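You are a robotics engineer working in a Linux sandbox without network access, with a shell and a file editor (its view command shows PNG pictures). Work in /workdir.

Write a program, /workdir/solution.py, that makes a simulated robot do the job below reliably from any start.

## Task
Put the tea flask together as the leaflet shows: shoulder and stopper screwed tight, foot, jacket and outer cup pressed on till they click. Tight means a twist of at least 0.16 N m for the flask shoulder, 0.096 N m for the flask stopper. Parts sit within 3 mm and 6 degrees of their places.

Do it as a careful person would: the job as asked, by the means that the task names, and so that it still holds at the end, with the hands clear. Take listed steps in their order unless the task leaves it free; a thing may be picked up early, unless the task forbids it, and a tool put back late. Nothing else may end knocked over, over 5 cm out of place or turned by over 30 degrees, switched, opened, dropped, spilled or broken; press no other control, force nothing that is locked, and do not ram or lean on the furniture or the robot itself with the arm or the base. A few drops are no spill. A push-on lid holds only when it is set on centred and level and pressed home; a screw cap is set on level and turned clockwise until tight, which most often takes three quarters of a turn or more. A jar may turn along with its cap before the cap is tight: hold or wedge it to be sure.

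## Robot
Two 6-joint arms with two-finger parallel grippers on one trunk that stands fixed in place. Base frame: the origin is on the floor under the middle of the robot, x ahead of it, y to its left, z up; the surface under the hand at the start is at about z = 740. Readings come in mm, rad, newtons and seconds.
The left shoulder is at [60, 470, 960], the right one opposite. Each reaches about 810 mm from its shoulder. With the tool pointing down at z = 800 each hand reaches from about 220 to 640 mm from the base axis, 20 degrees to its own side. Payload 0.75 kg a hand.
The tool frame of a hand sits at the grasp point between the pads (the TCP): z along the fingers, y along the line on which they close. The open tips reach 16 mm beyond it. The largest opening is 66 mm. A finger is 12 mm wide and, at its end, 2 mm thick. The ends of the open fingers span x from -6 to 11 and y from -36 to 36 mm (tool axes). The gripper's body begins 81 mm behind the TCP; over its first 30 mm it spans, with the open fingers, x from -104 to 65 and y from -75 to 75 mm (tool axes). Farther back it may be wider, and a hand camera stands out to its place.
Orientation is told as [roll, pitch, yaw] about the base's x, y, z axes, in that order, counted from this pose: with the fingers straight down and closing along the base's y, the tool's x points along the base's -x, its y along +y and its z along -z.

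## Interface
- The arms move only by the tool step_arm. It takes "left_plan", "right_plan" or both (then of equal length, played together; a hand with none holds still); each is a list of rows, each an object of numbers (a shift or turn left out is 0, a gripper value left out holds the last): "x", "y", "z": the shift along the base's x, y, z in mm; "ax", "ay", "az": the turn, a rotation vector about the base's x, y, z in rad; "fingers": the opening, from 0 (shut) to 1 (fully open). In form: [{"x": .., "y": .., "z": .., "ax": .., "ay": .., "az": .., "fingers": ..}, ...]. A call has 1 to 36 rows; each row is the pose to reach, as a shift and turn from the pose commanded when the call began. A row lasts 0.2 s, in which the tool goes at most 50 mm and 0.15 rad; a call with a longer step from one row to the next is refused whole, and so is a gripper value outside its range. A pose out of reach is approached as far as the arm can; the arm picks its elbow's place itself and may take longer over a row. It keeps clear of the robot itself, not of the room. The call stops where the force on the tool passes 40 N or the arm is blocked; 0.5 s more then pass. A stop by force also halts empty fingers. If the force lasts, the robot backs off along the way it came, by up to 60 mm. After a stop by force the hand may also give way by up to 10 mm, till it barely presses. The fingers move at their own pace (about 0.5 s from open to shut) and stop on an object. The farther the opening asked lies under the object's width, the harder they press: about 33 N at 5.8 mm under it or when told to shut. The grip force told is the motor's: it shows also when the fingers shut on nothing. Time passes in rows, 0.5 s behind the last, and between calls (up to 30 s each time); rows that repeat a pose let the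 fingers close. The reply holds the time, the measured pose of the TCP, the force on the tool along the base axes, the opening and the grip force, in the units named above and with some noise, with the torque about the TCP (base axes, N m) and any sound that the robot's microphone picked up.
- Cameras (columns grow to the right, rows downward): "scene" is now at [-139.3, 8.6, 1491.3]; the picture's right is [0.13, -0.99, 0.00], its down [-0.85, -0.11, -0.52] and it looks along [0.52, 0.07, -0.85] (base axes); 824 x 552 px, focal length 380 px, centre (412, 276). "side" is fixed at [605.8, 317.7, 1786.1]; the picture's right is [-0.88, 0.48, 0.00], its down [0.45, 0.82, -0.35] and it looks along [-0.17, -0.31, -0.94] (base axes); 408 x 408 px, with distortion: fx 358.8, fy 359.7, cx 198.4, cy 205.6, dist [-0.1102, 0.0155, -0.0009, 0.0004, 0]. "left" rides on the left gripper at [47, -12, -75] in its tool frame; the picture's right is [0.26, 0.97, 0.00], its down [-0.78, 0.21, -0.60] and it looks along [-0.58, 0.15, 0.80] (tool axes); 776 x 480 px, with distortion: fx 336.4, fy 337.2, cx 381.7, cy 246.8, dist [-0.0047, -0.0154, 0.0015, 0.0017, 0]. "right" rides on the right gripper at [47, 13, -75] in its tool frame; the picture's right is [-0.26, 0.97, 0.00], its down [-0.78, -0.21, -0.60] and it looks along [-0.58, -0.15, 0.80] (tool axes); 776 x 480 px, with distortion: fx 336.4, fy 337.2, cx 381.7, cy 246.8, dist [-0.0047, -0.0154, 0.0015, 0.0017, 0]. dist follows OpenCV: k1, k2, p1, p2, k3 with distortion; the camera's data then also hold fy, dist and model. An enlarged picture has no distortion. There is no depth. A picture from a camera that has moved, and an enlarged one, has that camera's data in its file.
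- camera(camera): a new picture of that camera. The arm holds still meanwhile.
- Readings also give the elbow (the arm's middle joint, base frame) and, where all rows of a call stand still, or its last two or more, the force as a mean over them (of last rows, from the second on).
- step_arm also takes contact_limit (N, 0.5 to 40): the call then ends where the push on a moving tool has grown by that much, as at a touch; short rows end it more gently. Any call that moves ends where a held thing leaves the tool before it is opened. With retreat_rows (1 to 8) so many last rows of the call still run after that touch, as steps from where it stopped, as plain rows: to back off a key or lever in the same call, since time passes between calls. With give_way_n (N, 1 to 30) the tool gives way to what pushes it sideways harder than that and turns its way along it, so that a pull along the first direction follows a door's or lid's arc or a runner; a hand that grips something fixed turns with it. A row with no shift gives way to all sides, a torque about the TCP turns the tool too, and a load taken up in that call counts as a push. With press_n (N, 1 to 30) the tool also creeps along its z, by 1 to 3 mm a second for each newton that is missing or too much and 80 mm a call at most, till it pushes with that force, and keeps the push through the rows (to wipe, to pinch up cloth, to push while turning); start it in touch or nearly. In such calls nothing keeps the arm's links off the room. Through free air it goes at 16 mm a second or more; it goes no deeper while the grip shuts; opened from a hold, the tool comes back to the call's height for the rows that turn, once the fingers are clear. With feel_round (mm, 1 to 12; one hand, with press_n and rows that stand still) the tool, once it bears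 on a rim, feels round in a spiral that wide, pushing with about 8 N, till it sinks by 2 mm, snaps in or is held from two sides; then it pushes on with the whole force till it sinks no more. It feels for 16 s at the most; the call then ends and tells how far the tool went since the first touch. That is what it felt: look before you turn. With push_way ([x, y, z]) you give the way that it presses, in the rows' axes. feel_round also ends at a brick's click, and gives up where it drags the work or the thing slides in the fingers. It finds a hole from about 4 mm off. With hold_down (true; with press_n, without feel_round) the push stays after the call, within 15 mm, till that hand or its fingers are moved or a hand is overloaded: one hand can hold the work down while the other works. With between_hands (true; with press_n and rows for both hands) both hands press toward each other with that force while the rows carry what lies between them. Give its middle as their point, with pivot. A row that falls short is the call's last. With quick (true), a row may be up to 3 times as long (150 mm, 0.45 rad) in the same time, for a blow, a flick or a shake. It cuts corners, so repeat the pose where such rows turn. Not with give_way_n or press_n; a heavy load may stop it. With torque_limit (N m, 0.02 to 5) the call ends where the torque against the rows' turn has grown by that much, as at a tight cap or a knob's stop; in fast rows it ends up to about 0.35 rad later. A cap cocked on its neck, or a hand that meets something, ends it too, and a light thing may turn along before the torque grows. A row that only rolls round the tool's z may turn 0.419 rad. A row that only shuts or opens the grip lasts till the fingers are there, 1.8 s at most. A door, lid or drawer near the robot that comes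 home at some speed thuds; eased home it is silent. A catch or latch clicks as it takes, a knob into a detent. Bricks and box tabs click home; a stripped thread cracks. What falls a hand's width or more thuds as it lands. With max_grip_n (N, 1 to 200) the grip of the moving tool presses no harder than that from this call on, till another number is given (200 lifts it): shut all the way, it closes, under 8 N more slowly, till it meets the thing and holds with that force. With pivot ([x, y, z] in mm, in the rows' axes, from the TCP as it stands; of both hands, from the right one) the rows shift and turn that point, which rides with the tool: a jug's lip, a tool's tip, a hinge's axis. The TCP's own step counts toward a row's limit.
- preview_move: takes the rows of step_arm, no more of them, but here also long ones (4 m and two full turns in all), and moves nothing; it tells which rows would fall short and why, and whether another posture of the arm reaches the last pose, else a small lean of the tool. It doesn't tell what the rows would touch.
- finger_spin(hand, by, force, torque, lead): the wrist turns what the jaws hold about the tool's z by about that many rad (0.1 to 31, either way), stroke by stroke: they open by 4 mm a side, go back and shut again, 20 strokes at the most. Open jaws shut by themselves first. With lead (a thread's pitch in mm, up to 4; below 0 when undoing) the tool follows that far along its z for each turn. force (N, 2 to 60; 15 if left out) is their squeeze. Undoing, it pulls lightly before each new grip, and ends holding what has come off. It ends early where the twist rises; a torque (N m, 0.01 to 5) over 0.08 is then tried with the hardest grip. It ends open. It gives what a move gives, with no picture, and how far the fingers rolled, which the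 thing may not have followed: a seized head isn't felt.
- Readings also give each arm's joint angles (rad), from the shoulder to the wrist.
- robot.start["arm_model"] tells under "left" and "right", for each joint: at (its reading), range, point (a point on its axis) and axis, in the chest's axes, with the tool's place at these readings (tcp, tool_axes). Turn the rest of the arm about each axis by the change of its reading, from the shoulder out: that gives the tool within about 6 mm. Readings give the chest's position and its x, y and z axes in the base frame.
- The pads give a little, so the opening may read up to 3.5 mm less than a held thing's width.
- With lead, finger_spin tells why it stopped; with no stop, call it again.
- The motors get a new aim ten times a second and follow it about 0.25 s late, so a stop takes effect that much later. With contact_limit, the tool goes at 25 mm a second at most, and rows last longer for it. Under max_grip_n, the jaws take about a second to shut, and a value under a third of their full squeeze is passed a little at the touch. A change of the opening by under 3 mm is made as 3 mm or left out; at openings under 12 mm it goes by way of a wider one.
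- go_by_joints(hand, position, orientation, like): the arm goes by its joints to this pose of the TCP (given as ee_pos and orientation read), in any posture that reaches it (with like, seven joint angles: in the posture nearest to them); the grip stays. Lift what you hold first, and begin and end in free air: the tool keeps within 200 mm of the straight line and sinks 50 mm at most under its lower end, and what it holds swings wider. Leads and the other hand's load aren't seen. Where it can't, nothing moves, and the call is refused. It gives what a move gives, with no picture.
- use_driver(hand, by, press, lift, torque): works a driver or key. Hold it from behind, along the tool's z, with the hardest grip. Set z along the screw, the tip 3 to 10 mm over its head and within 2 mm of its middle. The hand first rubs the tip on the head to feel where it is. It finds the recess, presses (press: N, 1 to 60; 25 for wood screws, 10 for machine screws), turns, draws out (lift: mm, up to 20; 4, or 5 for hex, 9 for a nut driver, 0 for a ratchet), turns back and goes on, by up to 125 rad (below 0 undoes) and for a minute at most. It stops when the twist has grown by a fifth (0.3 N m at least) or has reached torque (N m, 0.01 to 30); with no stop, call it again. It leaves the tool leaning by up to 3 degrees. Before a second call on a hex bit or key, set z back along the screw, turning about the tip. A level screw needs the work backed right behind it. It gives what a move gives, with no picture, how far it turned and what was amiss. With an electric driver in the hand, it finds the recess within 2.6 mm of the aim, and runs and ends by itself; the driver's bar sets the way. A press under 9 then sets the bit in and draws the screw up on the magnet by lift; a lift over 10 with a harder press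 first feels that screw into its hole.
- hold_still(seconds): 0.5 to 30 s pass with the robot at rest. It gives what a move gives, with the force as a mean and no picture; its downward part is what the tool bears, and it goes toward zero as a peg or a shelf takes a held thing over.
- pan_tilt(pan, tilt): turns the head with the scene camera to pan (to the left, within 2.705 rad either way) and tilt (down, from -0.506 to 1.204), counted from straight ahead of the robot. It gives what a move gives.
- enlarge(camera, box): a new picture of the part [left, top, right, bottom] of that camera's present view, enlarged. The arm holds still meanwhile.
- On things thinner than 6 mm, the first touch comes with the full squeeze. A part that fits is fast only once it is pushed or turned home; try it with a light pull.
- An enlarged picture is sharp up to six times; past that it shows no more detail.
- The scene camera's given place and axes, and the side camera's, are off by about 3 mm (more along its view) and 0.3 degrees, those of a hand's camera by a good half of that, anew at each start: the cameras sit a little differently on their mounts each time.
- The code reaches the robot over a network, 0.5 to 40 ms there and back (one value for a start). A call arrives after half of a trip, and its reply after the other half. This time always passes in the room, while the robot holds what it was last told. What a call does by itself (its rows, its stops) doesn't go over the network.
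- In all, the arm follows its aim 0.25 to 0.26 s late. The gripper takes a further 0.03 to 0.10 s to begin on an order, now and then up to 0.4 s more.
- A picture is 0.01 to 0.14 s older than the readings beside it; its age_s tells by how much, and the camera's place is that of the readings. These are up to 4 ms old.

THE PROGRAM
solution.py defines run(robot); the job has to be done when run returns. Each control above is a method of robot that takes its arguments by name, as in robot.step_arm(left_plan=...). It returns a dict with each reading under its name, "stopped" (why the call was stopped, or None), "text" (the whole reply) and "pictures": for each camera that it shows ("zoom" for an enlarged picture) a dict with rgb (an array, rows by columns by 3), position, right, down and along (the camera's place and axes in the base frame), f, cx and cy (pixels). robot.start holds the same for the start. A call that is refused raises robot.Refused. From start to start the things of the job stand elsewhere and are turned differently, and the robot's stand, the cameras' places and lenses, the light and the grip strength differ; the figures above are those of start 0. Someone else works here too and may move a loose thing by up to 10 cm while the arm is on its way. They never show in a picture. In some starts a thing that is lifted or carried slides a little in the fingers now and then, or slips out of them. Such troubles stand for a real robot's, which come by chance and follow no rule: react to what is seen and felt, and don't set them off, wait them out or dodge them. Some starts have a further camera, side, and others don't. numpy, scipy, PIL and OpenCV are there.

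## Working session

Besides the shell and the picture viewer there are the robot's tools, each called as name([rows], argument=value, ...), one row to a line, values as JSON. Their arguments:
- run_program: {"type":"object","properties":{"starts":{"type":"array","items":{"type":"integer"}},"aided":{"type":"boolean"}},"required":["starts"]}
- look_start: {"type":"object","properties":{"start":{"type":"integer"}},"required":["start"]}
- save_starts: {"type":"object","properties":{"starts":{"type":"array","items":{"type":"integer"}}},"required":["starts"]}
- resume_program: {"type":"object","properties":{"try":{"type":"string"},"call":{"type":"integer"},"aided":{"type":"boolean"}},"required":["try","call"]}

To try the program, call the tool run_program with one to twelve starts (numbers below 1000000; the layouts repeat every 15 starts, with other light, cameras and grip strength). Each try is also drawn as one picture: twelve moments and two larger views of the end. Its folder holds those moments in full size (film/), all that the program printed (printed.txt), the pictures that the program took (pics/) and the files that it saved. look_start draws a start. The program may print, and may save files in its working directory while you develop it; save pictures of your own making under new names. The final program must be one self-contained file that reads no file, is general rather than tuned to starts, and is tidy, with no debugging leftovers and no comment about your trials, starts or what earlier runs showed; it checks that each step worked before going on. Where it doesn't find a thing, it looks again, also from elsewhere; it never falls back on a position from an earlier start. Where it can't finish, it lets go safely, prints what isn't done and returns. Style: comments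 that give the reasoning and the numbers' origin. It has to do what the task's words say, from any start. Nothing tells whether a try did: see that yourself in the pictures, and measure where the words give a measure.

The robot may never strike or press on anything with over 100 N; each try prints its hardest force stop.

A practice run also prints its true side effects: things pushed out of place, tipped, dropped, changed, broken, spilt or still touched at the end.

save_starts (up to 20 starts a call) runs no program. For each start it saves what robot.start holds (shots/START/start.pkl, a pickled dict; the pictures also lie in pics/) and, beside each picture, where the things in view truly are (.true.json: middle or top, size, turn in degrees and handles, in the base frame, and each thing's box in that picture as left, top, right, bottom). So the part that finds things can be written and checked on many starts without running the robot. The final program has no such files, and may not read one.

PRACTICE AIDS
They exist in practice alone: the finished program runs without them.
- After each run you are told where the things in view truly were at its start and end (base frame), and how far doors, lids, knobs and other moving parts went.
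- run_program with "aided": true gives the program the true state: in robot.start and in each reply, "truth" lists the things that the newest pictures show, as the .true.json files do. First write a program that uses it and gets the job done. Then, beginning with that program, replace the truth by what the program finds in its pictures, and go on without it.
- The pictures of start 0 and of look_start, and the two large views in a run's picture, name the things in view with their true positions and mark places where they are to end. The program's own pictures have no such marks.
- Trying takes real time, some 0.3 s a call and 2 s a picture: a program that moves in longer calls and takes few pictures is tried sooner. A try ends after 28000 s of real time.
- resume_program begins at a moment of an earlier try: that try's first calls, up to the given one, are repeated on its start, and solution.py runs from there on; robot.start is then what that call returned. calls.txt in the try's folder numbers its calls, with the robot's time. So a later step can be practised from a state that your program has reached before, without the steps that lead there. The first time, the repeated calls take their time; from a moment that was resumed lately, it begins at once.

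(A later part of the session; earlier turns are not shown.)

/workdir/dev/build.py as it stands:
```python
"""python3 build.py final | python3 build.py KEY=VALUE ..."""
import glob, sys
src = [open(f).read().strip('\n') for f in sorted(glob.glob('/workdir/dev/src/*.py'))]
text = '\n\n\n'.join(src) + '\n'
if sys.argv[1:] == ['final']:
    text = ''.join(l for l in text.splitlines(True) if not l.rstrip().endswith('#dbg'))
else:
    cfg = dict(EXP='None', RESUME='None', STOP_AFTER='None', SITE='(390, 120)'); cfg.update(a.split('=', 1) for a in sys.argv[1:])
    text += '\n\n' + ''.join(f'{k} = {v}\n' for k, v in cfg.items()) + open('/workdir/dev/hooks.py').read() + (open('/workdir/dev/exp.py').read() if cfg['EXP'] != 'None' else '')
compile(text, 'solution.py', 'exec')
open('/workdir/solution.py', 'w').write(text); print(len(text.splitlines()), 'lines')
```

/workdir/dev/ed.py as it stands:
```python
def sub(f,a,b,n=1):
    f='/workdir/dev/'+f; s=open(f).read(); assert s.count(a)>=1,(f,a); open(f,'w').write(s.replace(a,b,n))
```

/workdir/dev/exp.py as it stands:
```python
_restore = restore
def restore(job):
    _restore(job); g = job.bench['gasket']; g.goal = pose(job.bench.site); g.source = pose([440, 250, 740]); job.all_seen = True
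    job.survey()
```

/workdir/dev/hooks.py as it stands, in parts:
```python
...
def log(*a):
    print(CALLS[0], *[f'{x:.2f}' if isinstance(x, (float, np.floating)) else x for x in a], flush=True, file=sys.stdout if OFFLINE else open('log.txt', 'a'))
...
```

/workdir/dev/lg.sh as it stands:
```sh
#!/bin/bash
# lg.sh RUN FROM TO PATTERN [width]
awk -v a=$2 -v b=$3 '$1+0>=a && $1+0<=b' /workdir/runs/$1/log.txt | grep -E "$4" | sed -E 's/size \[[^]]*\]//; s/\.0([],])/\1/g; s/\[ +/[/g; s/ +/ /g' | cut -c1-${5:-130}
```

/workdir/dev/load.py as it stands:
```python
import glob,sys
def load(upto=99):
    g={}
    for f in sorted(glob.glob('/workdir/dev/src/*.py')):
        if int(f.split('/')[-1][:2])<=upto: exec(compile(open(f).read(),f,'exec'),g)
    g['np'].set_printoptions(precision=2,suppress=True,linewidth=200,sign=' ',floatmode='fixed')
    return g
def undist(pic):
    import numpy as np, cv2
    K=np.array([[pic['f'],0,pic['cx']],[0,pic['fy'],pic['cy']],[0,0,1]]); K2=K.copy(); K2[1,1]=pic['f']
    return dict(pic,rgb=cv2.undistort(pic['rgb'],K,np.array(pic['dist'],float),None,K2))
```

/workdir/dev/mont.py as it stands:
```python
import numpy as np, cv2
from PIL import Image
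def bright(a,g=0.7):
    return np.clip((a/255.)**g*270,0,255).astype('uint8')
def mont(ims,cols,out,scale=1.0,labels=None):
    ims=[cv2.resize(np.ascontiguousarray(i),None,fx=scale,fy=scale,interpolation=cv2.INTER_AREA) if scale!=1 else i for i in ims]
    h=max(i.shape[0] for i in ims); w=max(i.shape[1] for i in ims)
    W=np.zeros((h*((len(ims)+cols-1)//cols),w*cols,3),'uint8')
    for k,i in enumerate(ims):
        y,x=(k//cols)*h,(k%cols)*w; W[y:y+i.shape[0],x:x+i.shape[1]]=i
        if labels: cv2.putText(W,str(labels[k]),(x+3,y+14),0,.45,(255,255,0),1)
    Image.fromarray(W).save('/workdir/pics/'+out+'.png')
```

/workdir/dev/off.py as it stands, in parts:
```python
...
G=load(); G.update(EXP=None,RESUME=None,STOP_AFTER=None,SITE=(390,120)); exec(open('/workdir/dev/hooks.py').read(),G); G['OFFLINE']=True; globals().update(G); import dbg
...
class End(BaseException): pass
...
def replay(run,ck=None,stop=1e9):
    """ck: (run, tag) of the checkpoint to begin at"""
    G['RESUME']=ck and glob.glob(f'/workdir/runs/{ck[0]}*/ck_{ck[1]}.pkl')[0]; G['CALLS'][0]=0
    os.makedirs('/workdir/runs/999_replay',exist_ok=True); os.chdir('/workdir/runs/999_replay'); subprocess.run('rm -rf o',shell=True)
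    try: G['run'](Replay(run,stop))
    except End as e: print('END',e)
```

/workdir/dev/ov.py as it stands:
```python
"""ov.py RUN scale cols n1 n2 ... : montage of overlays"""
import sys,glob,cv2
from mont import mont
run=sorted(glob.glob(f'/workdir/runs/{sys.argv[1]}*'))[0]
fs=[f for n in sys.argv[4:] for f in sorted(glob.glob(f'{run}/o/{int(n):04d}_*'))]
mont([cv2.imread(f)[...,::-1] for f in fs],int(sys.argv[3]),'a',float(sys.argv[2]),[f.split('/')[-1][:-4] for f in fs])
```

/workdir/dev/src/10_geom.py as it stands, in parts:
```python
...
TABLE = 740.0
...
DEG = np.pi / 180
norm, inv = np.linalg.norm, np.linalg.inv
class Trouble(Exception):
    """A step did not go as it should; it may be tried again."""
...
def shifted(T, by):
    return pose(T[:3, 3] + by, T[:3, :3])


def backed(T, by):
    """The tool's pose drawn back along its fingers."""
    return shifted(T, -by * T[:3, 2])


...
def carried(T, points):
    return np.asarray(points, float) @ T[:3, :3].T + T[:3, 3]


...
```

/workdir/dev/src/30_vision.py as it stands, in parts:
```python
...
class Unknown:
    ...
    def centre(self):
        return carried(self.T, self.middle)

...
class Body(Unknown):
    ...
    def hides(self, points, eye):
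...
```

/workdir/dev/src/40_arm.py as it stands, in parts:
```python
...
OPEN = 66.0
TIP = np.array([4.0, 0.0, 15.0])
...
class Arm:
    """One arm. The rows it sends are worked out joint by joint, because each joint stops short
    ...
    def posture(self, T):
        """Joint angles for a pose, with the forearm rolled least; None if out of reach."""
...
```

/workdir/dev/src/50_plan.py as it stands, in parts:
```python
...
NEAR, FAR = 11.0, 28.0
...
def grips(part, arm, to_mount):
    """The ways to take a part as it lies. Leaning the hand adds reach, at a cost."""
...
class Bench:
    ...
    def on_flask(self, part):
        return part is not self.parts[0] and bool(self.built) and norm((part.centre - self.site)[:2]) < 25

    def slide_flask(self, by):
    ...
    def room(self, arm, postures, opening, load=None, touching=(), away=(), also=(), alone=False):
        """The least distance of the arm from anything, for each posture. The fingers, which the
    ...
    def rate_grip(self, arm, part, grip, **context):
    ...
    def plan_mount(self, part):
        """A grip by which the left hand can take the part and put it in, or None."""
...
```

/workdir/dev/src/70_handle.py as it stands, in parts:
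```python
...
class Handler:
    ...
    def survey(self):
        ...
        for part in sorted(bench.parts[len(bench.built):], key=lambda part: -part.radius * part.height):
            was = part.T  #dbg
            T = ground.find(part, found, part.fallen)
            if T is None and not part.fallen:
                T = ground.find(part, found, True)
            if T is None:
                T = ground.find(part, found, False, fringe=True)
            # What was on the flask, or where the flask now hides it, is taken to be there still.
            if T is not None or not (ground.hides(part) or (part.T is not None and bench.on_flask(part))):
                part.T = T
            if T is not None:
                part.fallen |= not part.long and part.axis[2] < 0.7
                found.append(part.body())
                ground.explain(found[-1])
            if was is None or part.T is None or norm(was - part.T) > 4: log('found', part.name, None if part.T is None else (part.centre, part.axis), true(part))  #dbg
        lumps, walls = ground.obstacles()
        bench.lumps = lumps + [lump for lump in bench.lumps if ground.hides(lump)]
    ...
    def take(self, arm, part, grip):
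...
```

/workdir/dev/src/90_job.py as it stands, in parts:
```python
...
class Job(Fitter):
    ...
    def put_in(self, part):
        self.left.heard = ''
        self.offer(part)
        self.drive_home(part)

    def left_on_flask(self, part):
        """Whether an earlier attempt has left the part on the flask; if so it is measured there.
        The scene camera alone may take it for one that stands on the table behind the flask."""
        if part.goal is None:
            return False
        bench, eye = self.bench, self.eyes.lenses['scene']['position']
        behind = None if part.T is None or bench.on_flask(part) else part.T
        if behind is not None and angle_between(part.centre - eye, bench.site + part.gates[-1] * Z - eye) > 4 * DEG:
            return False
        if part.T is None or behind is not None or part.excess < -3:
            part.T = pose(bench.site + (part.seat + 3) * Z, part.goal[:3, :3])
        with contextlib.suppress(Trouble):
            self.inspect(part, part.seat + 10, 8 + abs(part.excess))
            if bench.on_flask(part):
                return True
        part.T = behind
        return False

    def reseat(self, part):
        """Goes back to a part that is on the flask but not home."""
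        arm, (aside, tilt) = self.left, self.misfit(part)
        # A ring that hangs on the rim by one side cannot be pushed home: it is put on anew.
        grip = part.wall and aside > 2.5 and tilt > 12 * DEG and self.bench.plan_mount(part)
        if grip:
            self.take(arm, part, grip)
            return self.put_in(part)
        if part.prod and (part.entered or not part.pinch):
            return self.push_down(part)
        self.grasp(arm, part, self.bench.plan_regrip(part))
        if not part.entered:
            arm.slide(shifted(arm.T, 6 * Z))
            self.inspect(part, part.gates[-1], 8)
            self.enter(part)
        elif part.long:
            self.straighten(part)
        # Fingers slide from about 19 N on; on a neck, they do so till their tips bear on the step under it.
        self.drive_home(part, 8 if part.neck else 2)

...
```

resume_program(try="031_start105", call=661)

```text
start 105: the program ran to its end; ended at 2146 s after 386 calls; force stops 0; side effects: none; picture: runs/033_start105/film.png
truly, at the start (base frame, mm): flask boot middle [537.0, 70.0, 746.0], turned 22.0 degrees; liner cushion middle [631.0, 151.0, 752.0], turned -52.0 degrees; steel liner middle [375.0, 269.0, 764.0], turned -146.0 degrees; carry loop middle [457.0, -291.0, 748.0], turned 63.0 degrees; neck gasket middle [393.0, -18.0, 745.0], turned 147.0 degrees; tea strainer middle [522.0, -10.0, 767.0], turned -5.0 degrees; inner cup middle [449.0, -174.0, 764.0], turned 50.0 degrees; flask foot middle [537.0, 203.0, 755.0], turned -169.0 degrees; flask jacket middle [277.0, 268.0, 772.0], turned 101.0 degrees; flask shoulder middle [291.0, -50.0, 767.0], turned 9.0 degrees; flask stopper middle [609.0, -89.0, 753.0], turned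 -34.0 degrees; outer cup middle [377.0, 471.0, 766.0], turned -74.0 degrees; liner block middle [610.0, 290.0, 752.0], turned -90.0 degrees
truly, at the end (base frame, mm): 
gasket: the gasket cannot be made out at the flask
gasket: the gasket cannot be made out at the flask
gasket: the gasket has slid in the fingers
gasket: the gasket is not where it was
gasket: the gasket is not where it was
gasket: the hands have no room to work on the gasket
gasket: the hands have no room to work on the gasket
gasket: the hands have no room to work on the gasket
Not put in: gasket, strainer, shoulder, stopper, inner cup, outer cup
```

```bash
cd /workdir/dev; ./lg.sh 033_start105 0 9999 "checkpoint|landed|seated|TROUBLE|gripped|held|sight|!!|CRASH" 150 | head -50
```

```text
670 ==== checkpoint gasket sim None real 9 cpu 6
674 seated? gasket 5.07 13.46 39.20 False 
678 sight left gasket [-4.23 -1.54 -0.75] [0.44 -0.58 -0.89] support 0.86
680 sight left gasket [0.71 0.38 -0.56] [-0.07 -0.06 0.15] support 0.85
686 sight left gasket [-0.10 -0.05 -0.17] [0.04 0.04 0.02] support 0.85
708 TROUBLE gasket the gasket cannot be made out at the flask
727 ==== checkpoint gasket sim 1362.0 real 205 cpu 88
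731 seated? gasket 7.83 12.88 45.02 False 
735 sight left gasket [-4.40 -0.38 -1.51] [0.61 -0.50 -2.84] support 0.81
738 sight left gasket [1.11 0.14 -0.34] [-0.17 0.05 0.91] support 0.77
740 sight left gasket [0.44 -0.05 0.37] [0.04 -0.04 0.47] support 0.78
764 seated? gasket 12.21 11.64 46.20 False 
767 sight left gasket [-2.88 -1.53 -1.04] [0.42 -0.55 -0.14] support 0.84
769 sight left gasket [0.23 0.56 -0.08] [-0.04 -0.05 -0.29] support 0.81
771 sight left gasket [0.58 0.04 0.06] [-0.02 0.08 0.24] support 0.81
794 seated? gasket 19.73 5.53 65.71 False 
797 sight left gasket [-2.53 -0.82 1.10] [0.03 -0.26 -0.04] support 0.97
799 sight left gasket [0.08 0.76 -0.37] [-0.27 -0.22 -0.02] support 0.93
802 sight left gasket [0.05 0.33 -0.17] [-0.11 -0.07 -0.02] support 0.93
819 !! step_arm ['heard: thud'] None
824 TROUBLE gasket the gasket cannot be made out at the flask
843 ==== checkpoint gasket sim 1636.4 real 534 cpu 215
856 sight left shoulder [3.94 -4.44 -0.47] [2.64 1.44 0.00] support 0.84
858 sight left shoulder [-2.04 2.43 -0.39] [-0.40 -0.54 -0.00] support 0.74
864 sight left shoulder [-0.41 0.20 0.97] [0.25 0.02 -0.02] support 0.76
866 sight left shoulder [0.22 0.25 0.06] [0.06 0.01 0.04] support 0.75
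867 gripped shoulder 40.00 41
869 held shoulder [-0.80 -0.02 0.77] [-0.16 0.47 0.00] 0.79 40.00 
891 sight left gasket [11.39 -0.26 -3.95] [-0.07 1.11 -2.18] support 0.59
893 sight left gasket [2.42 -0.84 0.80] [-0.22 -0.98 0.39] support 0.58
895 sight left gasket [0.22 0.31 0.91] [0.18 0.11 0.08] support 0.61
897 sight left gasket [1.86 0.49 0.00] [0.17 0.02 0.20] support 0.70
898 gripped gasket 0.40 0
900 held gasket [1.18 2.39 -2.38] [-1.39 -0.20 -2.53] 0.35 0.40 
900 held gasket [0.22 0.06 -18.64] [6.83 2.17 11.00] 0.57 0.40 
900 TROUBLE gasket the gasket has slid in the fingers
931 ==== checkpoint gasket sim 1817.7 real 700 cpu 277
944 sight left gasket [7.36 -6.65 0.89] [-0.04 0.55 -1.22] support 0.52
944 TROUBLE gasket the gasket is not where it was
959 ==== checkpoint gasket sim 1893.3 real 772 cpu 316
972 sight left gasket [9.37 -8.64 0.28] [0.34 0.80 -0.77] support 0.52
973 sight left gasket [-14.64 3.01 -12.71] [3.13 7.13 -0.00] support 0.73
975 sight left gasket [-3.17 -0.86 0.88] [-0.67 -0.42 -0.97] support 0.45
975 TROUBLE gasket the gasket is not where it was
990 ==== checkpoint gasket sim 1975.6 real 851 cpu 360
997 TROUBLE gasket the hands have no room to work on the gasket
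1012 ==== checkpoint gasket sim 2031.3 real 912 cpu 397
1019 TROUBLE gasket the hands have no room to work on the gasket
1034 ==== checkpoint gasket sim 2089.7 real 976 cpu 436
1041 TROUBLE gasket the hands have no room to work on the gasket
```

```bash
cd /workdir/dev; ./lg.sh 033_start105 0 9999 "found|ferry" 170; cat > a_.py <<'E'
from off import *
exec(open('exp.py').read(),G)
def reseat(self,part):
    b=self.bench; pickle.dump(part.T,open('/tmp/T.pkl','wb')); print(part.axis,part.centre-b.site); arm=self.left
    for g in grips(part,arm,True):
        T=part.T@g.tool; tip=carried(T,TIP)-b.site
        if tip[2]<208: continue
        ps=[T, backed(T, 25), backed(T, g.depth + 35), shifted(T, 40 * Z)]; qs=[arm.posture(P) for P in ps]
        print(tip,T[:3,2],[q is not None for q in qs].count(True), qs[0] is not None and b.room(arm,np.array(qs[:1]),23,touching=[part],alone=True), b.rate_grip(arm,part,g,alone=True))
    raise End()
G['Job'].reseat=reseat
replay('033_start105',('031_start105','gasket'),680)
E
python3 a_.py | grep -v hung | tail -22 | cut -c1-120; python3 ov.py 033_start105 0.5 3 674 891 944
```

```text
850 ferry shoulder left lean 0.00 [292.34 -48.22 767.00] -> [426.00 240.00 740.00]
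887 ferry gasket left lean 37.00 [307.26 99.55 927.59] -> [382.00 350.00 740.00]
938 ferry gasket left lean 53.00 [305.99 97.26 927.59] -> [338.00 306.00 740.00]
966 ferry gasket left lean 53.00 [305.99 97.26 927.59] -> [338.00 306.00 740.00]
[   2.74    4.41  211.75] [ 0.36  0.52 -0.77] 4 [ 8.18] inf
[ -1.61   7.23 211.66] [ 0.36  0.52 -0.77] 4 [ 8.08] inf
[ -6.36   9.08 210.71] [ 0.36  0.52 -0.77] 4 [ 7.09] inf
[-11.19   9.82 208.99] [ 0.36  0.52 -0.77] 4 [ 5.95] inf
[  9.08  -3.33 209.45] [ 0.36  0.52 -0.77] 4 [ 6.12] inf
[   6.38    0.81  211.00] [ 0.36  0.52 -0.77] 4 [ 7.25] inf
[   2.74    4.41  211.75] [ 0.36  0.52 -0.77] 4 [ 8.21] inf
[ -1.61   7.23 211.66] [ 0.36  0.52 -0.77] 4 [ 8.04] inf
[ -6.36   9.08 210.71] [ 0.36  0.52 -0.77] 4 [ 6.96] inf
[-11.19   9.82 208.99] [ 0.36  0.52 -0.77] 4 [ 5.75] inf
[  9.08  -3.33 209.45] [ 0.36  0.52 -0.77] 0 False inf
[  9.21  -3.64 209.34] [ 0.42  0.37 -0.83] 4 [ 6.61] inf
[   6.59    0.53  210.95] [ 0.46  0.38 -0.80] 4 [ 7.80] inf
[   3.00    4.18  211.76] [ 0.49  0.41 -0.77] 4 [ 8.21] inf
[ -1.31   7.06 211.71] [ 0.50  0.44 -0.75] 4 [ 7.44] inf
[ -6.04   8.97 210.83] [ 0.51  0.47 -0.72] 4 [ 6.46] inf
[  9.32  -3.97 209.29] [ 0.48  0.21 -0.85] 4 [ 7.20] inf
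[   6.76    0.23  210.94] [ 0.55  0.23 -0.80] 4 [ 7.99] inf
[   3.23    3.92  211.80] [ 0.60  0.28 -0.75] 4 [ 7.60] inf
[ -1.04   6.86 211.82] [ 0.64  0.34 -0.69] 4 [ 6.95] inf
[ -5.76   8.84 210.98] [ 0.65  0.40 -0.64] 4 [ 6.06] inf
END 
```

View /workdir/pics/a.png

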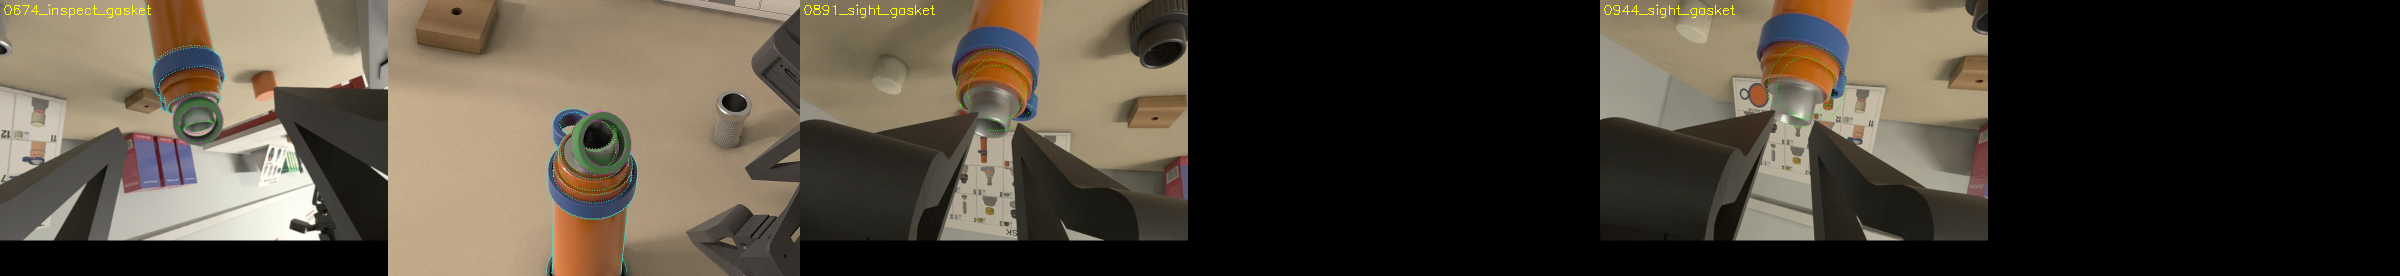

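```bash
cd /workdir/dev; cat > e_.py <<'E'
from ed import sub
sub('src/90_job.py','''        grip = part.wall and aside > 2.5 and tilt > 12 * DEG and self.bench.plan_mount(part)
        if grip:
            self.take(arm, part, grip)
            return self.put_in(part)
''','''        if part.wall and aside > 2.5 and tilt > 12 * DEG:
            self.bench.near = NEAR / 3
            grip, self.bench.near = self.bench.plan_mount(part), NEAR
            if grip:
                self.take(arm, part, grip)
                return self.put_in(part)
''')
sub('src/50_plan.py','''        return part is not self.parts[0] and bool(self.built) and norm((part.centre - self.site)[:2]) < 25
''','''        """Whether it is about in line with the flask, or close to that and too high to be on the table."""
        if part.T is None or part is self.parts[0] or not self.built:
            return False
        return norm((part.centre - self.site)[:2]) < (55 if part.centre[2] > TABLE + 130 else 25)
''')
sub('src/70_handle.py','''not (ground.hides(part) or (part.T is not None and bench.on_flask(part))):''','''not (bench.on_flask(part) or (ground.hides(part) and not part.fallen)):''')
sub('src/90_job.py','''None if part.T is None or bench.on_flask(part) else part.T''','''None if bench.on_flask(part) else part.T''')
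E
python3 e_.py; python3 build.py EXP=1 "RESUME='/workdir/runs/031_start105/ck_gasket.pkl'" "STOP_AFTER='gasket'"
```

```text
2387 lines
```

resume_program(try="031_start105", call=661)

```text
start 105: the program ran to its end; ended at 1408 s after 96 calls; force stops 0; side effects: none; picture: runs/034_start105/film.png
truly, at the start (base frame, mm): flask boot middle [537.0, 70.0, 746.0], turned 22.0 degrees; liner cushion middle [631.0, 151.0, 752.0], turned -52.0 degrees; steel liner middle [375.0, 269.0, 764.0], turned -146.0 degrees; carry loop middle [457.0, -291.0, 748.0], turned 63.0 degrees; neck gasket middle [393.0, -18.0, 745.0], turned 147.0 degrees; tea strainer middle [522.0, -10.0, 767.0], turned -5.0 degrees; inner cup middle [449.0, -174.0, 764.0], turned 50.0 degrees; flask foot middle [537.0, 203.0, 755.0], turned -169.0 degrees; flask jacket middle [277.0, 268.0, 772.0], turned 101.0 degrees; flask shoulder middle [291.0, -50.0, 767.0], turned 9.0 degrees; flask stopper middle [609.0, -89.0, 753.0], turned -34.0 degrees; outer cup middle [377.0, 471.0, 766.0], turned -74.0 degrees; liner block middle [610.0, 290.0, 752.0], turned -90.0 degrees
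truly, at the end (base frame, mm): flask boot middle [334.0, 90.0, 746.0], turned 8.0 degrees; steel liner middle [334.0, 90.0, 855.0], turned -23.0 degrees; carry loop middle [346.0, 98.0, 890.0], turned 30.0 degrees; neck gasket middle [334.0, 91.0, 925.0], turned -54.0 degrees; tea strainer middle [522.0, -10.0, 767.0], turned -5.0 degrees; inner cup middle [449.0, -174.0, 764.0], turned 50.0 degrees; flask foot middle [334.0, 90.0, 759.0], turned -94.0 degrees; flask jacket middle [334.0, 90.0, 839.0], turned 106.0 degrees; flask shoulder middle [291.0, -50.0, 767.0], turned 9.0 degrees; flask stopper middle [609.0, -89.0, 753.0], turned -34.0 degrees; outer cup middle [377.0, 471.0, 766.0], turned -74.0 degrees
Not put in: strainer, shoulder, stopper, inner cup, outer cup
```

```bash
cd /workdir/dev; ./lg.sh 034_start105 0 9999 "checkpoint|landed|seated|TROUBLE|gripped|held|!!|CRASH" 150 | head -30
```

```text
670 ==== checkpoint gasket sim None real 9 cpu 6
674 seated? gasket 5.14 13.73 40.17 False 
689 gripped gasket 5.50 5.30
691 held gasket [1.86 0.28 1.01] [1.20 -0.05 0.54] 0.96 5.50 
694 held gasket [0.11 -0.00 -0.33] [-0.69 0.42 -0.01] 0.98 5.50 
714 landed gasket 17.83 
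718 seated? gasket 0.28 17.29 5.29 False 
747 seated? gasket 0.92 -0.54 0.52 False 
```

```bash
cd /workdir/dev; cp -r src bak/src_034; cat > exp.py <<'E'
_run = run
def inject(seed):
    r, send, count = np.random.default_rng(seed), Arm.send, [0]
    def send2(self, orders, fingers=None, **k):
        if self.held and len(orders) > 4 and count[0] < 4 and r.random() < 0.075:
            count[0] += 1
            send(self, orders[:max(int(len(orders) * r.uniform(0.3, 1.0)), 2)])
            log('INJECT', self.held.name, self.held.centre, self.held.axis)
            part, self.held = self.held, None
            send(self, [self.order] * 4, min(self.opening + 8, OPEN))
            send(self, [self.order] * 4, 0)
            part.T, part.fallen = None, True
            raise Trouble('injected')
        send(self, orders, fingers, **k)
    Arm.send = send2
def run(robot):
    inject(int(abs(sum(robot.start['pictures']['scene']['position'])) * 1000))
    _run(robot)
E
python3 build.py EXP=1
```

```text
2401 lines
```

run_program(starts=[203,204,205,206,207,208,209,210], aided=true)

```text
start 203: the program ran to its end; ended at 1635 s after 623 calls; force stops 0; side effects: none; picture: runs/035_start203/film.png
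truly, at the start (base frame, mm): flask boot middle [562.0, 227.0, 746.0], turned 114.0 degrees; liner cushion middle [513.0, 642.0, 752.0], turned -8.0 degrees; steel liner middle [477.0, 497.0, 764.0], turned -123.0 degrees; carry loop middle [499.0, -112.0, 748.0], turned -117.0 degrees; neck gasket middle [431.0, 285.0, 745.0], turned 0.0 degrees; tea strainer middle [426.0, 153.0, 767.0], turned -14.0 degrees; inner cup middle [364.0, 178.0, 764.0], turned -84.0 degrees; flask foot middle [693.0, 362.0, 755.0], turned 92.0 degrees; flask jacket middle [729.0, 545.0, 772.0], turned 120.0 degrees; flask shoulder middle [502.0, 28.0, 767.0], turned -90.0 degrees; flask stopper middle [481.0, 368.0, 753.0], turned -65.0 degrees; outer cup middle [570.0, 347.0, 766.0], turned -140.0 degrees; liner block middle [610.0, 440.0, 752.0], turned -90.0 degrees
truly, at the end (base frame, mm): flask boot middle [334.0, 77.0, 746.0], turned 88.0 degrees; liner cushion middle [334.0, 77.0, 772.0], turned 6.0 degrees; steel liner middle [333.0, 77.0, 855.0], turned 15.0 degrees; carry loop middle [499.0, -112.0, 748.0], turned -117.0 degrees; neck gasket middle [451.0, 458.0, 745.0], turned 24.0 degrees; tea strainer middle [520.0, 260.0, 767.0], turned 2.0 degrees; inner cup middle [365.0, 393.0, 764.0], turned -49.0 degrees; flask foot middle [334.0, 77.0, 759.0], turned 134.0 degrees; flask jacket middle [334.0, 77.0, 840.0], turned -68.0 degrees; flask shoulder middle [502.0, 28.0, 767.0], turned -90.0 degrees; flask stopper middle [481.0, 368.0, 753.0], turned -65.0 degrees; outer cup middle [570.0, 347.0, 766.0], turned -140.0 degrees; liner block middle [610.0, 440.0, 752.0], turned -90.0 degrees
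boot: injected
boot: the left arm did not get there: stopped in row 8 (left hand): the held thing left the tool; the commanded pose is now the measured one
jacket: the jacket is not where it was
jacket: injected
liner: the hands have no room to work on the liner
liner: the hands have no room to work on the liner
liner: the hands have no room to work on the liner
liner: the hands have no room to work on the liner
liner: the hands have no room to work on the liner
liner: the hands have no room to work on the liner
liner: the hands have no room to work on the liner
liner: the hands have no room to work on the liner
Not put in: liner, jacket, loop, gasket, strainer, shoulder, stopper, inner cup, outer cup

start 204: the program ran to its end; ended at 608 s after 359 calls; force stops 0; side effects: none; picture: runs/035_start204/film.png
truly, at the start (base frame, mm): flask boot middle [369.0, 376.0, 746.0], turned 127.0 degrees; liner cushion middle [471.0, -68.0, 752.0], turned 111.0 degrees; steel liner middle [523.0, 33.0, 764.0], turned 132.0 degrees; carry loop middle [575.0, -171.0, 748.0], turned 8.0 degrees; neck gasket middle [409.0, -224.0, 745.0], turned -97.0 degrees; tea strainer middle [348.0, 65.0, 767.0], turned -154.0 degrees; inner cup middle [573.0, -295.0, 764.0], turned 19.0 degrees; flask foot middle [614.0, 145.0, 755.0], turned -130.0 degrees; flask jacket middle [691.0, 494.0, 772.0], turned -132.0 degrees; flask shoulder middle [346.0, -62.0, 767.0], turned 56.0 degrees; flask stopper middle [648.0, -347.0, 753.0], turned -172.0 degrees; outer cup middle [512.0, 429.0, 766.0], turned -173.0 degrees; liner block middle [610.0, 290.0, 752.0], turned -90.0 degrees
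truly, at the end (base frame, mm): flask boot middle [402.0, 167.0, 746.0], turned 107.0 degrees; liner cushion middle [417.0, 169.0, 795.0], turned 87.0 degrees; steel liner middle [498.0, 178.0, 779.0], turned 107.0 degrees; carry loop middle [575.0, -171.0, 748.0], turned 8.0 degrees; neck gasket middle [409.0, -224.0, 745.0], turned -97.0 degrees; tea strainer middle [348.0, 65.0, 767.0], turned -154.0 degrees; inner cup middle [573.0, -295.0, 764.0], turned 19.0 degrees; flask foot middle [402.0, 167.0, 759.0], turned -53.0 degrees; flask jacket middle [657.0, 192.0, 771.0], turned 94.0 degrees; flask shoulder middle [346.0, -62.0, 767.0], turned 56.0 degrees; flask stopper middle [648.0, -347.0, 753.0], turned -172.0 degrees; outer cup middle [512.0, 429.0, 766.0], turned -173.0 degrees; liner block middle [610.0, 290.0, 752.0], turned -90.0 degrees
jacket: injected
jacket: injected
jacket: row 1 steps farther than a row can; nothing moved
jacket: row 1 steps farther than a row can; nothing moved
jacket: row 1 steps farther than a row can; nothing moved
jacket: row 1 steps farther than a row can; nothing moved
jacket: row 1 steps farther than a row can; nothing moved
jacket: row 1 steps farther than a row can; nothing moved
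The hands are not clear: row 1 steps farther than a row can; nothing moved
The hands are not clear: row 1 steps farther than a row can; nothing moved
The hands are not clear: row 1 steps farther than a row can; nothing moved
Not put in: jacket, loop, gasket, strainer, shoulder, stopper, inner cup, outer cup

start 205: the program ran to its end; ended at 2110 s after 1096 calls; force stops 0; side effects: none; picture: runs/035_start205/film.png
truly, at the start (base frame, mm): flask boot middle [440.0, 186.0, 746.0], turned -119.0 degrees; liner cushion middle [516.0, 545.0, 752.0], turned -125.0 degrees; steel liner middle [464.0, 382.0, 764.0], turned -98.0 degrees; carry loop middle [634.0, 148.0, 748.0], turned 25.0 degrees; neck gasket middle [425.0, -106.0, 745.0], turned 76.0 degrees; tea strainer middle [555.0, 329.0, 767.0], turned 129.0 degrees; inner cup middle [463.0, -27.0, 764.0], turned -130.0 degrees; flask foot middle [401.0, 492.0, 755.0], turned -123.0 degrees; flask jacket middle [745.0, 434.0, 772.0], turned 89.0 degrees; flask shoulder middle [633.0, -189.0, 767.0], turned -47.0 degrees; flask stopper middle [605.0, -2.0, 753.0], turned -168.0 degrees; outer cup middle [397.0, 646.0, 766.0], turned 69.0 degrees; liner block middle [610.0, 440.0, 752.0], turned -90.0 degrees
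truly, at the end (base frame, mm): flask boot middle [384.0, 136.0, 746.0], turned -128.0 degrees; liner cushion middle [385.0, 136.0, 772.0], turned -93.0 degrees; steel liner middle [384.0, 137.0, 855.0], turned 47.0 degrees; carry loop middle [399.0, 142.0, 890.0], turned 20.0 degrees; neck gasket middle [383.0, 137.0, 925.0], turned -163.0 degrees; tea strainer middle [385.0, 136.0, 922.0], turned -173.0 degrees; inner cup middle [384.0, 136.0, 958.0], turned -66.0 degrees; flask foot middle [384.0, 136.0, 759.0], turned 45.0 degrees; flask jacket middle [384.0, 136.0, 839.0], turned 109.0 degrees; flask shoulder middle [384.0, 136.0, 933.0], turned -104.0 degrees; flask stopper middle [384.0, 136.0, 964.0], turned -153.0 degrees; outer cup middle [384.0, 136.0, 961.0], turned 84.0 degrees; liner block middle [610.0, 440.0, 752.0], turned -90.0 degrees
foot: injected
foot: injected
stopper: the left arm did not get there: out of reach
stopper: the left arm did not get there: out of reach
The flask is together.

start 206: the program ran to its end; ended at 2312 s after 1121 calls; force stops 0; side effects: none; picture: runs/035_start206/film.png
truly, at the start (base frame, mm): flask boot middle [464.0, 192.0, 746.0], turned 0.0 degrees; liner cushion middle [468.0, 302.0, 752.0], turned 2.0 degrees; steel liner middle [285.0, 379.0, 764.0], turned 27.0 degrees; carry loop middle [623.0, -208.0, 748.0], turned -75.0 degrees; neck gasket middle [389.0, -38.0, 745.0], turned -117.0 degrees; tea strainer middle [677.0, 119.0, 767.0], turned -156.0 degrees; inner cup middle [496.0, -164.0, 764.0], turned 48.0 degrees; flask foot middle [631.0, 18.0, 755.0], turned -131.0 degrees; flask jacket middle [434.0, 399.0, 772.0], turned 15.0 degrees; flask shoulder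 middle [560.0, 149.0, 767.0], turned 102.0 degrees; flask stopper middle [466.0, -32.0, 753.0], turned 128.0 degrees; outer cup middle [392.0, 106.0, 766.0], turned 70.0 degrees; liner block middle [610.0, 240.0, 752.0], turned -90.0 degrees
truly, at the end (base frame, mm): flask boot middle [393.0, 148.0, 746.0], turned -13.0 degrees; liner cushion middle [393.0, 148.0, 772.0], turned 64.0 degrees; steel liner middle [393.0, 148.0, 855.0], turned 30.0 degrees; carry loop middle [403.0, 158.0, 890.0], turned 45.0 degrees; neck gasket middle [393.0, 149.0, 925.0], turned -110.0 degrees; tea strainer middle [394.0, 148.0, 922.0], turned -80.0 degrees; inner cup middle [496.0, -164.0, 764.0], turned 48.0 degrees; flask foot middle [393.0, 148.0, 759.0], turned -29.0 degrees; flask jacket middle [393.0, 148.0, 839.0], turned 19.0 degrees; flask shoulder middle [377.0, 378.0, 769.0], turned 101.0 degrees; flask stopper middle [466.0, -32.0, 753.0], turned 128.0 degrees; outer cup middle [410.0, 511.0, 766.0], turned 126.0 degrees
foot: injected
foot: injected
foot: injected
jacket: injected
gasket: the fingers missed the gasket
shoulder: the shoulder is not where it was
shoulder: the shoulder is not where it was
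shoulder: the shoulder is not where it was
shoulder: the fingers missed the shoulder
shoulder: the shoulder is not where it was
shoulder: the shoulder is not where it was
shoulder: the shoulder is nowhere to be seen
shoulder: the shoulder is nowhere to be seen
Not put in: shoulder, stopper, inner cup, outer cup

start 207: the program ran to its end; ended at 2127 s after 1188 calls; force stops 0; side effects: none; picture: runs/035_start207/film.png
truly, at the start (base frame, mm): flask boot middle [607.0, 221.0, 746.0], turned -88.0 degrees; liner cushion middle [380.0, 414.0, 752.0], turned 147.0 degrees; steel liner middle [547.0, 209.0, 763.0], turned -11.0 degrees; carry loop middle [518.0, -235.0, 748.0], turned 7.0 degrees; neck gasket middle [560.0, 95.0, 745.0], turned 36.0 degrees; tea strainer middle [338.0, 145.0, 767.0], turned 39.0 degrees; inner cup middle [446.0, -48.0, 764.0], turned -172.0 degrees; flask foot middle [479.0, 437.0, 755.0], turned 132.0 degrees; flask jacket middle [461.0, 294.0, 772.0], turned 178.0 degrees; flask shoulder middle [403.0, -173.0, 767.0], turned -26.0 degrees; flask stopper middle [599.0, -152.0, 753.0], turned -94.0 degrees; outer cup middle [650.0, 457.0, 766.0], turned -93.0 degrees; liner block middle [623.0, 355.0, 752.0], turned -86.0 degrees
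truly, at the end (base frame, mm): flask boot middle [372.0, 129.0, 746.0], turned -117.0 degrees; liner cushion middle [372.0, 129.0, 772.0], turned -171.0 degrees; steel liner middle [371.0, 129.0, 855.0], turned 70.0 degrees; carry loop middle [385.0, 136.0, 890.0], turned 28.0 degrees; neck gasket middle [370.0, 130.0, 925.0], turned 124.0 degrees; tea strainer middle [371.0, 129.0, 922.0], turned 130.0 degrees; inner cup middle [372.0, 129.0, 958.0], turned -66.0 degrees; flask foot middle [372.0, 129.0, 759.0], turned -127.0 degrees; flask jacket middle [372.0, 129.0, 839.0], turned 81.0 degrees; flask shoulder middle [372.0, 129.0, 933.0], turned -111.0 degrees; flask stopper middle [372.0, 129.0, 964.0], turned 124.0 degrees; outer cup middle [372.0, 129.0, 961.0], turned 101.0 degrees
liner: the left arm did not get there: stopped in row 9 (left hand): the held thing left the tool; the commanded pose is now the measured one
gasket: the fingers missed the gasket
shoulder: injected
stopper: injected
stopper: injected
stopper: the stopper is not where it was
The flask is together.

start 208: the program ran to its end; ended at 1528 s after 573 calls; force stops 0; side effects: none; picture: runs/035_start208/film.png
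truly, at the start (base frame, mm): flask boot middle [508.0, 278.0, 746.0], turned -114.0 degrees; liner cushion middle [723.0, 401.0, 752.0], turned 52.0 degrees; steel liner middle [395.0, 320.0, 764.0], turned 67.0 degrees; carry loop middle [580.0, -39.0, 748.0], turned -57.0 degrees; neck gasket middle [581.0, -153.0, 745.0], turned 134.0 degrees; tea strainer middle [574.0, 112.0, 767.0], turned 17.0 degrees; inner cup middle [471.0, -76.0, 764.0], turned -11.0 degrees; flask foot middle [624.0, 200.0, 755.0], turned -53.0 degrees; flask jacket middle [401.0, 407.0, 772.0], turned -34.0 degrees; flask shoulder middle [359.0, 170.0, 767.0], turned -167.0 degrees; flask stopper middle [453.0, 109.0, 753.0], turned -29.0 degrees; outer cup middle [468.0, 578.0, 766.0], turned 47.0 degrees; liner block middle [610.0, 390.0, 752.0], turned -90.0 degrees
truly, at the end (base frame, mm): flask boot middle [340.0, 162.0, 746.0], turned -138.0 degrees; liner cushion middle [340.0, 162.0, 772.0], turned 98.0 degrees; steel liner middle [340.0, 161.0, 856.0], turned -2.0 degrees; carry loop middle [580.0, -39.0, 748.0], turned -57.0 degrees; neck gasket middle [581.0, -153.0, 745.0], turned 134.0 degrees; tea strainer middle [574.0, 112.0, 767.0], turned 17.0 degrees; inner cup middle [471.0, -76.0, 764.0], turned -11.0 degrees; flask foot middle [340.0, 162.0, 759.0], turned 7.0 degrees; flask jacket middle [340.0, 161.0, 840.0], turned 112.0 degrees; flask shoulder middle [341.0, 576.0, 767.0], turned -103.0 degrees; flask stopper middle [453.0, 109.0, 753.0], turned -29.0 degrees; outer cup middle [468.0, 578.0, 766.0], turned 47.0 degrees
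jacket: injected
liner: the jacket is not where it was
liner: the hands have no room to work on the liner
liner: the jacket is not where it was
liner: the jacket is not where it was
liner: the hands have no room to work on the liner
liner: the jacket is not where it was
liner: the jacket is not where it was
liner: the jacket is not where it was
Not put in: liner, jacket, loop, gasket, strainer, shoulder, stopper, inner cup, outer cup

start 209: the program ran to its end; ended at 1974 s after 1032 calls; force stops 0; side effects: none; picture: runs/035_start209/film.png
truly, at the start (base frame, mm): flask boot middle [360.0, 167.0, 746.0], turned -61.0 degrees; liner cushion middle [475.0, 289.0, 752.0], turned 12.0 degrees; steel liner middle [362.0, 474.0, 764.0], turned 20.0 degrees; carry loop middle [391.0, -27.0, 748.0], turned 25.0 degrees; neck gasket middle [453.0, 175.0, 745.0], turned 7.0 degrees; tea strainer middle [536.0, -45.0, 767.0], turned -171.0 degrees; inner cup middle [371.0, -158.0, 764.0], turned -104.0 degrees; flask foot middle [527.0, 66.0, 755.0], turned -133.0 degrees; flask jacket middle [715.0, 205.0, 772.0], turned 78.0 degrees; flask shoulder middle [594.0, 229.0, 767.0], turned 104.0 degrees; flask stopper middle [526.0, -267.0, 753.0], turned -20.0 degrees; outer cup middle [337.0, 273.0, 766.0], turned 72.0 degrees; liner block middle [610.0, 340.0, 752.0], turned -90.0 degrees
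truly, at the end (base frame, mm): flask boot middle [335.0, 138.0, 746.0], turned -49.0 degrees; liner cushion middle [336.0, 137.0, 772.0], turned 72.0 degrees; steel liner middle [336.0, 138.0, 855.0], turned 37.0 degrees; carry loop middle [321.0, 142.0, 890.0], turned 165.0 degrees; neck gasket middle [335.0, 138.0, 925.0], turned 124.0 degrees; tea strainer middle [336.0, 138.0, 922.0], turned 96.0 degrees; inner cup middle [371.0, -158.0, 764.0], turned -104.0 degrees; flask foot middle [335.0, 138.0, 759.0], turned -61.0 degrees; flask jacket middle [335.0, 138.0, 839.0], turned 68.0 degrees; flask shoulder middle [357.0, 504.0, 769.0], turned 17.0 degrees; flask stopper middle [526.0, -267.0, 753.0], turned -20.0 degrees; outer cup middle [337.0, 273.0, 766.0], turned 72.0 degrees
boot: the boot is not where it was
gasket: the left arm did not get there: stopped in row 7 (left hand): the held thing left the tool; the commanded pose is now the measured one
shoulder: injected
shoulder: injected
shoulder: the shoulder is not where it was
shoulder: the shoulder is not where it was
shoulder: the shoulder is nowhere to be seen
shoulder: the shoulder is nowhere to be seen
shoulder: the shoulder is nowhere to be seen
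shoulder: the shoulder is not where it was
Not put in: shoulder, stopper, inner cup, outer cup

start 210: the program ran to its end; ended at 2032 s after 1110 calls; force stops 0; side effects: none; picture: runs/035_start210/film.png
truly, at the start (base frame, mm): flask boot middle [537.0, 70.0, 746.0], turned 22.0 degrees; liner cushion middle [631.0, 151.0, 752.0], turned -52.0 degrees; steel liner middle [375.0, 269.0, 764.0], turned -146.0 degrees; carry loop middle [457.0, -291.0, 748.0], turned 63.0 degrees; neck gasket middle [393.0, -18.0, 745.0], turned 147.0 degrees; tea strainer middle [522.0, -10.0, 767.0], turned -5.0 degrees; inner cup middle [449.0, -174.0, 764.0], turned 50.0 degrees; flask foot middle [537.0, 203.0, 755.0], turned -169.0 degrees; flask jacket middle [277.0, 268.0, 772.0], turned 101.0 degrees; flask shoulder middle [291.0, -50.0, 767.0], turned 9.0 degrees; flask stopper middle [609.0, -89.0, 753.0], turned -34.0 degrees; outer cup middle [377.0, 471.0, 766.0], turned -74.0 degrees; liner block middle [610.0, 290.0, 752.0], turned -90.0 degrees
truly, at the end (base frame, mm): flask boot middle [346.0, 94.0, 746.0], turned 6.0 degrees; liner cushion middle [345.0, 93.0, 772.0], turned 64.0 degrees; steel liner middle [346.0, 94.0, 855.0], turned -33.0 degrees; carry loop middle [360.0, 99.0, 890.0], turned 21.0 degrees; neck gasket middle [345.0, 94.0, 925.0], turned -132.0 degrees; tea strainer middle [346.0, 94.0, 922.0], turned 114.0 degrees; inner cup middle [347.0, 94.0, 958.0], turned 173.0 degrees; flask foot middle [346.0, 94.0, 759.0], turned -97.0 degrees; flask jacket middle [346.0, 94.0, 839.0], turned 94.0 degrees; flask shoulder middle [346.0, 94.0, 933.0], turned -68.0 degrees; flask stopper middle [346.0,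 94.0, 964.0], turned -40.0 degrees; outer cup middle [346.0, 94.0, 961.0], turned -30.0 degrees
cushion: injected
jacket: the jacket is not where it was
gasket: the fingers missed the gasket
stopper: injected
stopper: injected
inner cup: injected
The flask is together.
```

```bash
cd /workdir/dev; ctx(){ n=$(grep -n -m1 "$2" ../runs/$1/log.txt | cut -d: -f1); sed -n "$((n-$3)),$((n+$4))p" ../runs/$1/log.txt | sed -E 's/size \[[^]]*\]//; s/\.0([],])/\1/g; s/\[ +/[/g; s/ +/ /g; s/array//g' | cut -c1-150; }; declare -f ctx > ctx.sh; for r in 206 207 210; do echo == $r; ctx 035_start$r "missed the gasket" 3 0; done; echo; grep -h "gripped gasket" ../runs/03[15]*/log.txt | awk '{printf "%s ",$4}'; echo; ctx 035_start204 "row 1 steps" 8 1; ctx 035_start205 "TROUBLE stopper" 6 0;  grep -h "out of reach, app" ../runs/035_start205/log.txt | cut -c70-220
```

```text
== 206
583 sight left gasket [-0.14 0.02 0.21] [0.03 0.14 -0.01] support 0.98
583 miss 0 [0.34 -0.50 -0.26] 0.12
584 gripped gasket 0.00 5.30
584 TROUBLE gasket the fingers missed the gasket
== 207
439 sight left gasket [-0.19 -0.30 0.58] [0.28 0.02 -0.06] support 0.94
439 miss 0 [0.00 0.40 -0.50] 0.23
440 gripped gasket 0.00 5.30
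440 TROUBLE gasket the fingers missed the gasket
== 210
405 sight left gasket [-0.63 -0.13 -0.40] [-0.23 -0.14 -0.02] support 0.98
405 miss 0 [0.26 -0.95 0.42] 0.39
406 gripped gasket 0.00 5.30
406 TROUBLE gasket the fingers missed the gasket

5.00 5.90 5.00 5.20 5.00 5.50 5.20 4.90 5.90 5.00 5.70 5.70 5.00 5.00 5.00 5.10 5.00 5.80 5.80 5.20 0.00 5.60 0.00 4.80 5.00 5.20 0.00 3.80 
 reply = self.robot.step_arm(**{self.name + '_plan': rows}, **options)
 File "solution.py", line 2337, in call
 reply = getattr(self.r, name)(**kw)
 ~~~~~~~~~~~~^^
Refused: row 1 steps farther than a row can; nothing moved

883 sight left stopper [-1.37 -0.62 -0.01] [0.16 -0.16 -0.69] support 0.82
883 miss 0 [0.65 0.45 -1.04] 0.35
912 turn 4.90 [1.24 -0.63 0.22] 0.19 TRUE [385, 135, 964] tilt 1 yaw -151.0 z [951, 978]
913 turn 4.96 [-1.46 1.53 -0.13] 0.22 TRUE [385, 135, 964] tilt 1 yaw -154.0 z [951, 978]
914 turn 5.02 [0.98 -1.27 6.33] 0.77 TRUE [385, 135, 964] tilt 1 yaw -155.0 z [951, 978]
915 !! step_arm ["left hand out of reach, approached as far as the arm can: row 1 (row 1: the arm can't take that pose from this posture; short by 0.0
915 TROUBLE stopper the left arm did not get there: out of reach
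arm can: row 1 (row 1: the arm can't take that pose from this posture; short by 0.0 mm and 0.052 rad)"] None
arm can: row 1 (row 1: the arm can't take that pose from this posture; short by 0.0 mm and 0.07 rad)"] None
```

```bash
cd /workdir/dev; for r in 206 209; do echo == $r; ./lg.sh 035_start$r 20 9999 "INJECT (jack|shou)|(found|ferry|locate|gripped) shoulder" 170 | sed 's/array//g' | head -14; done; for r in 203 204 205 207 210; do ./lg.sh 035_start$r 20 9999 "INJECT" 170; done
```

```text
== 206
21 found shoulder (([553.80, 145.34, 767.00]), ([-0.00, -0.00, 1.00])) TRUE [560, 149, 767] tilt 0 yaw 102.0 z [740, 794]
77 ferry shoulder left lean 12.00 [553.80 145.34 767.00] -> [536.00 526.00 740.00]
87 gripped shoulder 40.20 41
88 INJECT shoulder [554.55 144.47 770.74] [0.00 -0.00 1.00]
105 found shoulder (([551.75, 146.96, 767.00]), ([-0.00, -0.00, 1.00])) TRUE [558, 151, 767] tilt 0 yaw 102.0 z [740, 794]
106 ferry shoulder left lean 12.00 [551.75 146.96 767.00] -> [536.00 526.00 740.00]
119 gripped shoulder 40.20 41
123 INJECT shoulder [537.52 526.59 803.59] [-0.01 0.00 1.00]
139 found shoulder (([470.83, 454.99, 767.00]), ([0.00, 0.00, -1.00])) TRUE [539, 533, 800] tilt 2 yaw 143.0 z [772, 828]
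390 INJECT jacket [381.78 617.34 773.62] [-0.97 -0.26 0.03]
763 ferry shoulder left lean 53.00 [470.74 454.94 767.00] -> [407.83 364.14 769.20]
780 gripped shoulder 58.40 59.40
798 locate shoulder [-18.10 -1.61] 0.53 TRUE [377, 377, 769] tilt 110 yaw 103.0 z [721, 816]
809 found shoulder None TRUE [377, 377, 769] tilt 110 yaw 103.0 z [721, 816]
== 209
21 found shoulder (([599.51, 233.92, 767.00]), ([-0.00, -0.00, 1.00])) TRUE [594, 229, 767] tilt 0 yaw 104.0 z [740, 794]
291 ferry shoulder left lean 12.00 [599.52 233.91 767.00] -> [492.00 350.00 740.00]
302 gripped shoulder 40.10 41
319 locate shoulder [0.42 0.21] 0.92 TRUE [491, 343, 767] tilt 0 yaw 112.0 z [740, 794]
806 gripped shoulder 40.00 41
807 INJECT shoulder [496.33 348.31 802.71] [0.00 -0.00 1.00]
823 found shoulder (([382.03, 420.08, 767.00]), ([0.00, 0.00, -1.00])) TRUE [492, 343, 801] tilt 0 yaw 111.0 z [774, 828]
824 ferry shoulder left lean 43.00 [382.03 420.08 767.00] -> [408.63 411.53 769.20]
836 gripped shoulder 57.80 59.40
840 INJECT shoulder [401.88 433.13 870.92] [0.01 0.04 -1.00]
857 found shoulder None TRUE [357, 504, 769] tilt 110 yaw 17.0 z [723, 815]
869 ferry shoulder left lean 43.00 [373.19 530.31 767.00] -> [408.28 387.80 769.20]
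888 found shoulder None TRUE [357, 504, 769] tilt 110 yaw 17.0 z [723, 815]
900 ferry shoulder left lean 53.00 [373.68 531.17 767.00] -> [408.28 387.80 769.20]
33 INJECT inner cup [359.82 179.43 778.04] [0.00 -0.00 1.00]
442 INJECT jacket [328.27 76.90 894.82] [-0.03 -0.02 1.00]
307 INJECT jacket [519.71 615.08 773.69] [0.44 0.90 0.02]
339 INJECT jacket [409.93 172.82 1098.33] [-0.04 -0.02 1.00]
58 INJECT foot [409.77 206.67 800.77] [0.01 -0.01 1.00]
84 INJECT foot [411.50 203.96 758.58] [0.01 -0.00 1.00]
608 INJECT shoulder [273.27 -23.29 800.91] [0.00 0.00 1.00]
799 INJECT stopper [358.97 113.43 1081.74] [-0.01 0.01 1.00]
830 INJECT stopper [310.93 36.68 874.35] [-0.05 0.21 0.98]
109 INJECT cushion [570.93 238.12 835.23] [-0.00 -0.00 1.00]
763 INJECT stopper [274.42 -41.43 778.20] [-0.00 -0.00 1.00]
795 INJECT stopper [273.44 -43.14 770.64] [0.00 -0.00 1.00]
957 INJECT inner cup [431.50 -151.09 802.89] [0.01 -0.00 1.00]
```

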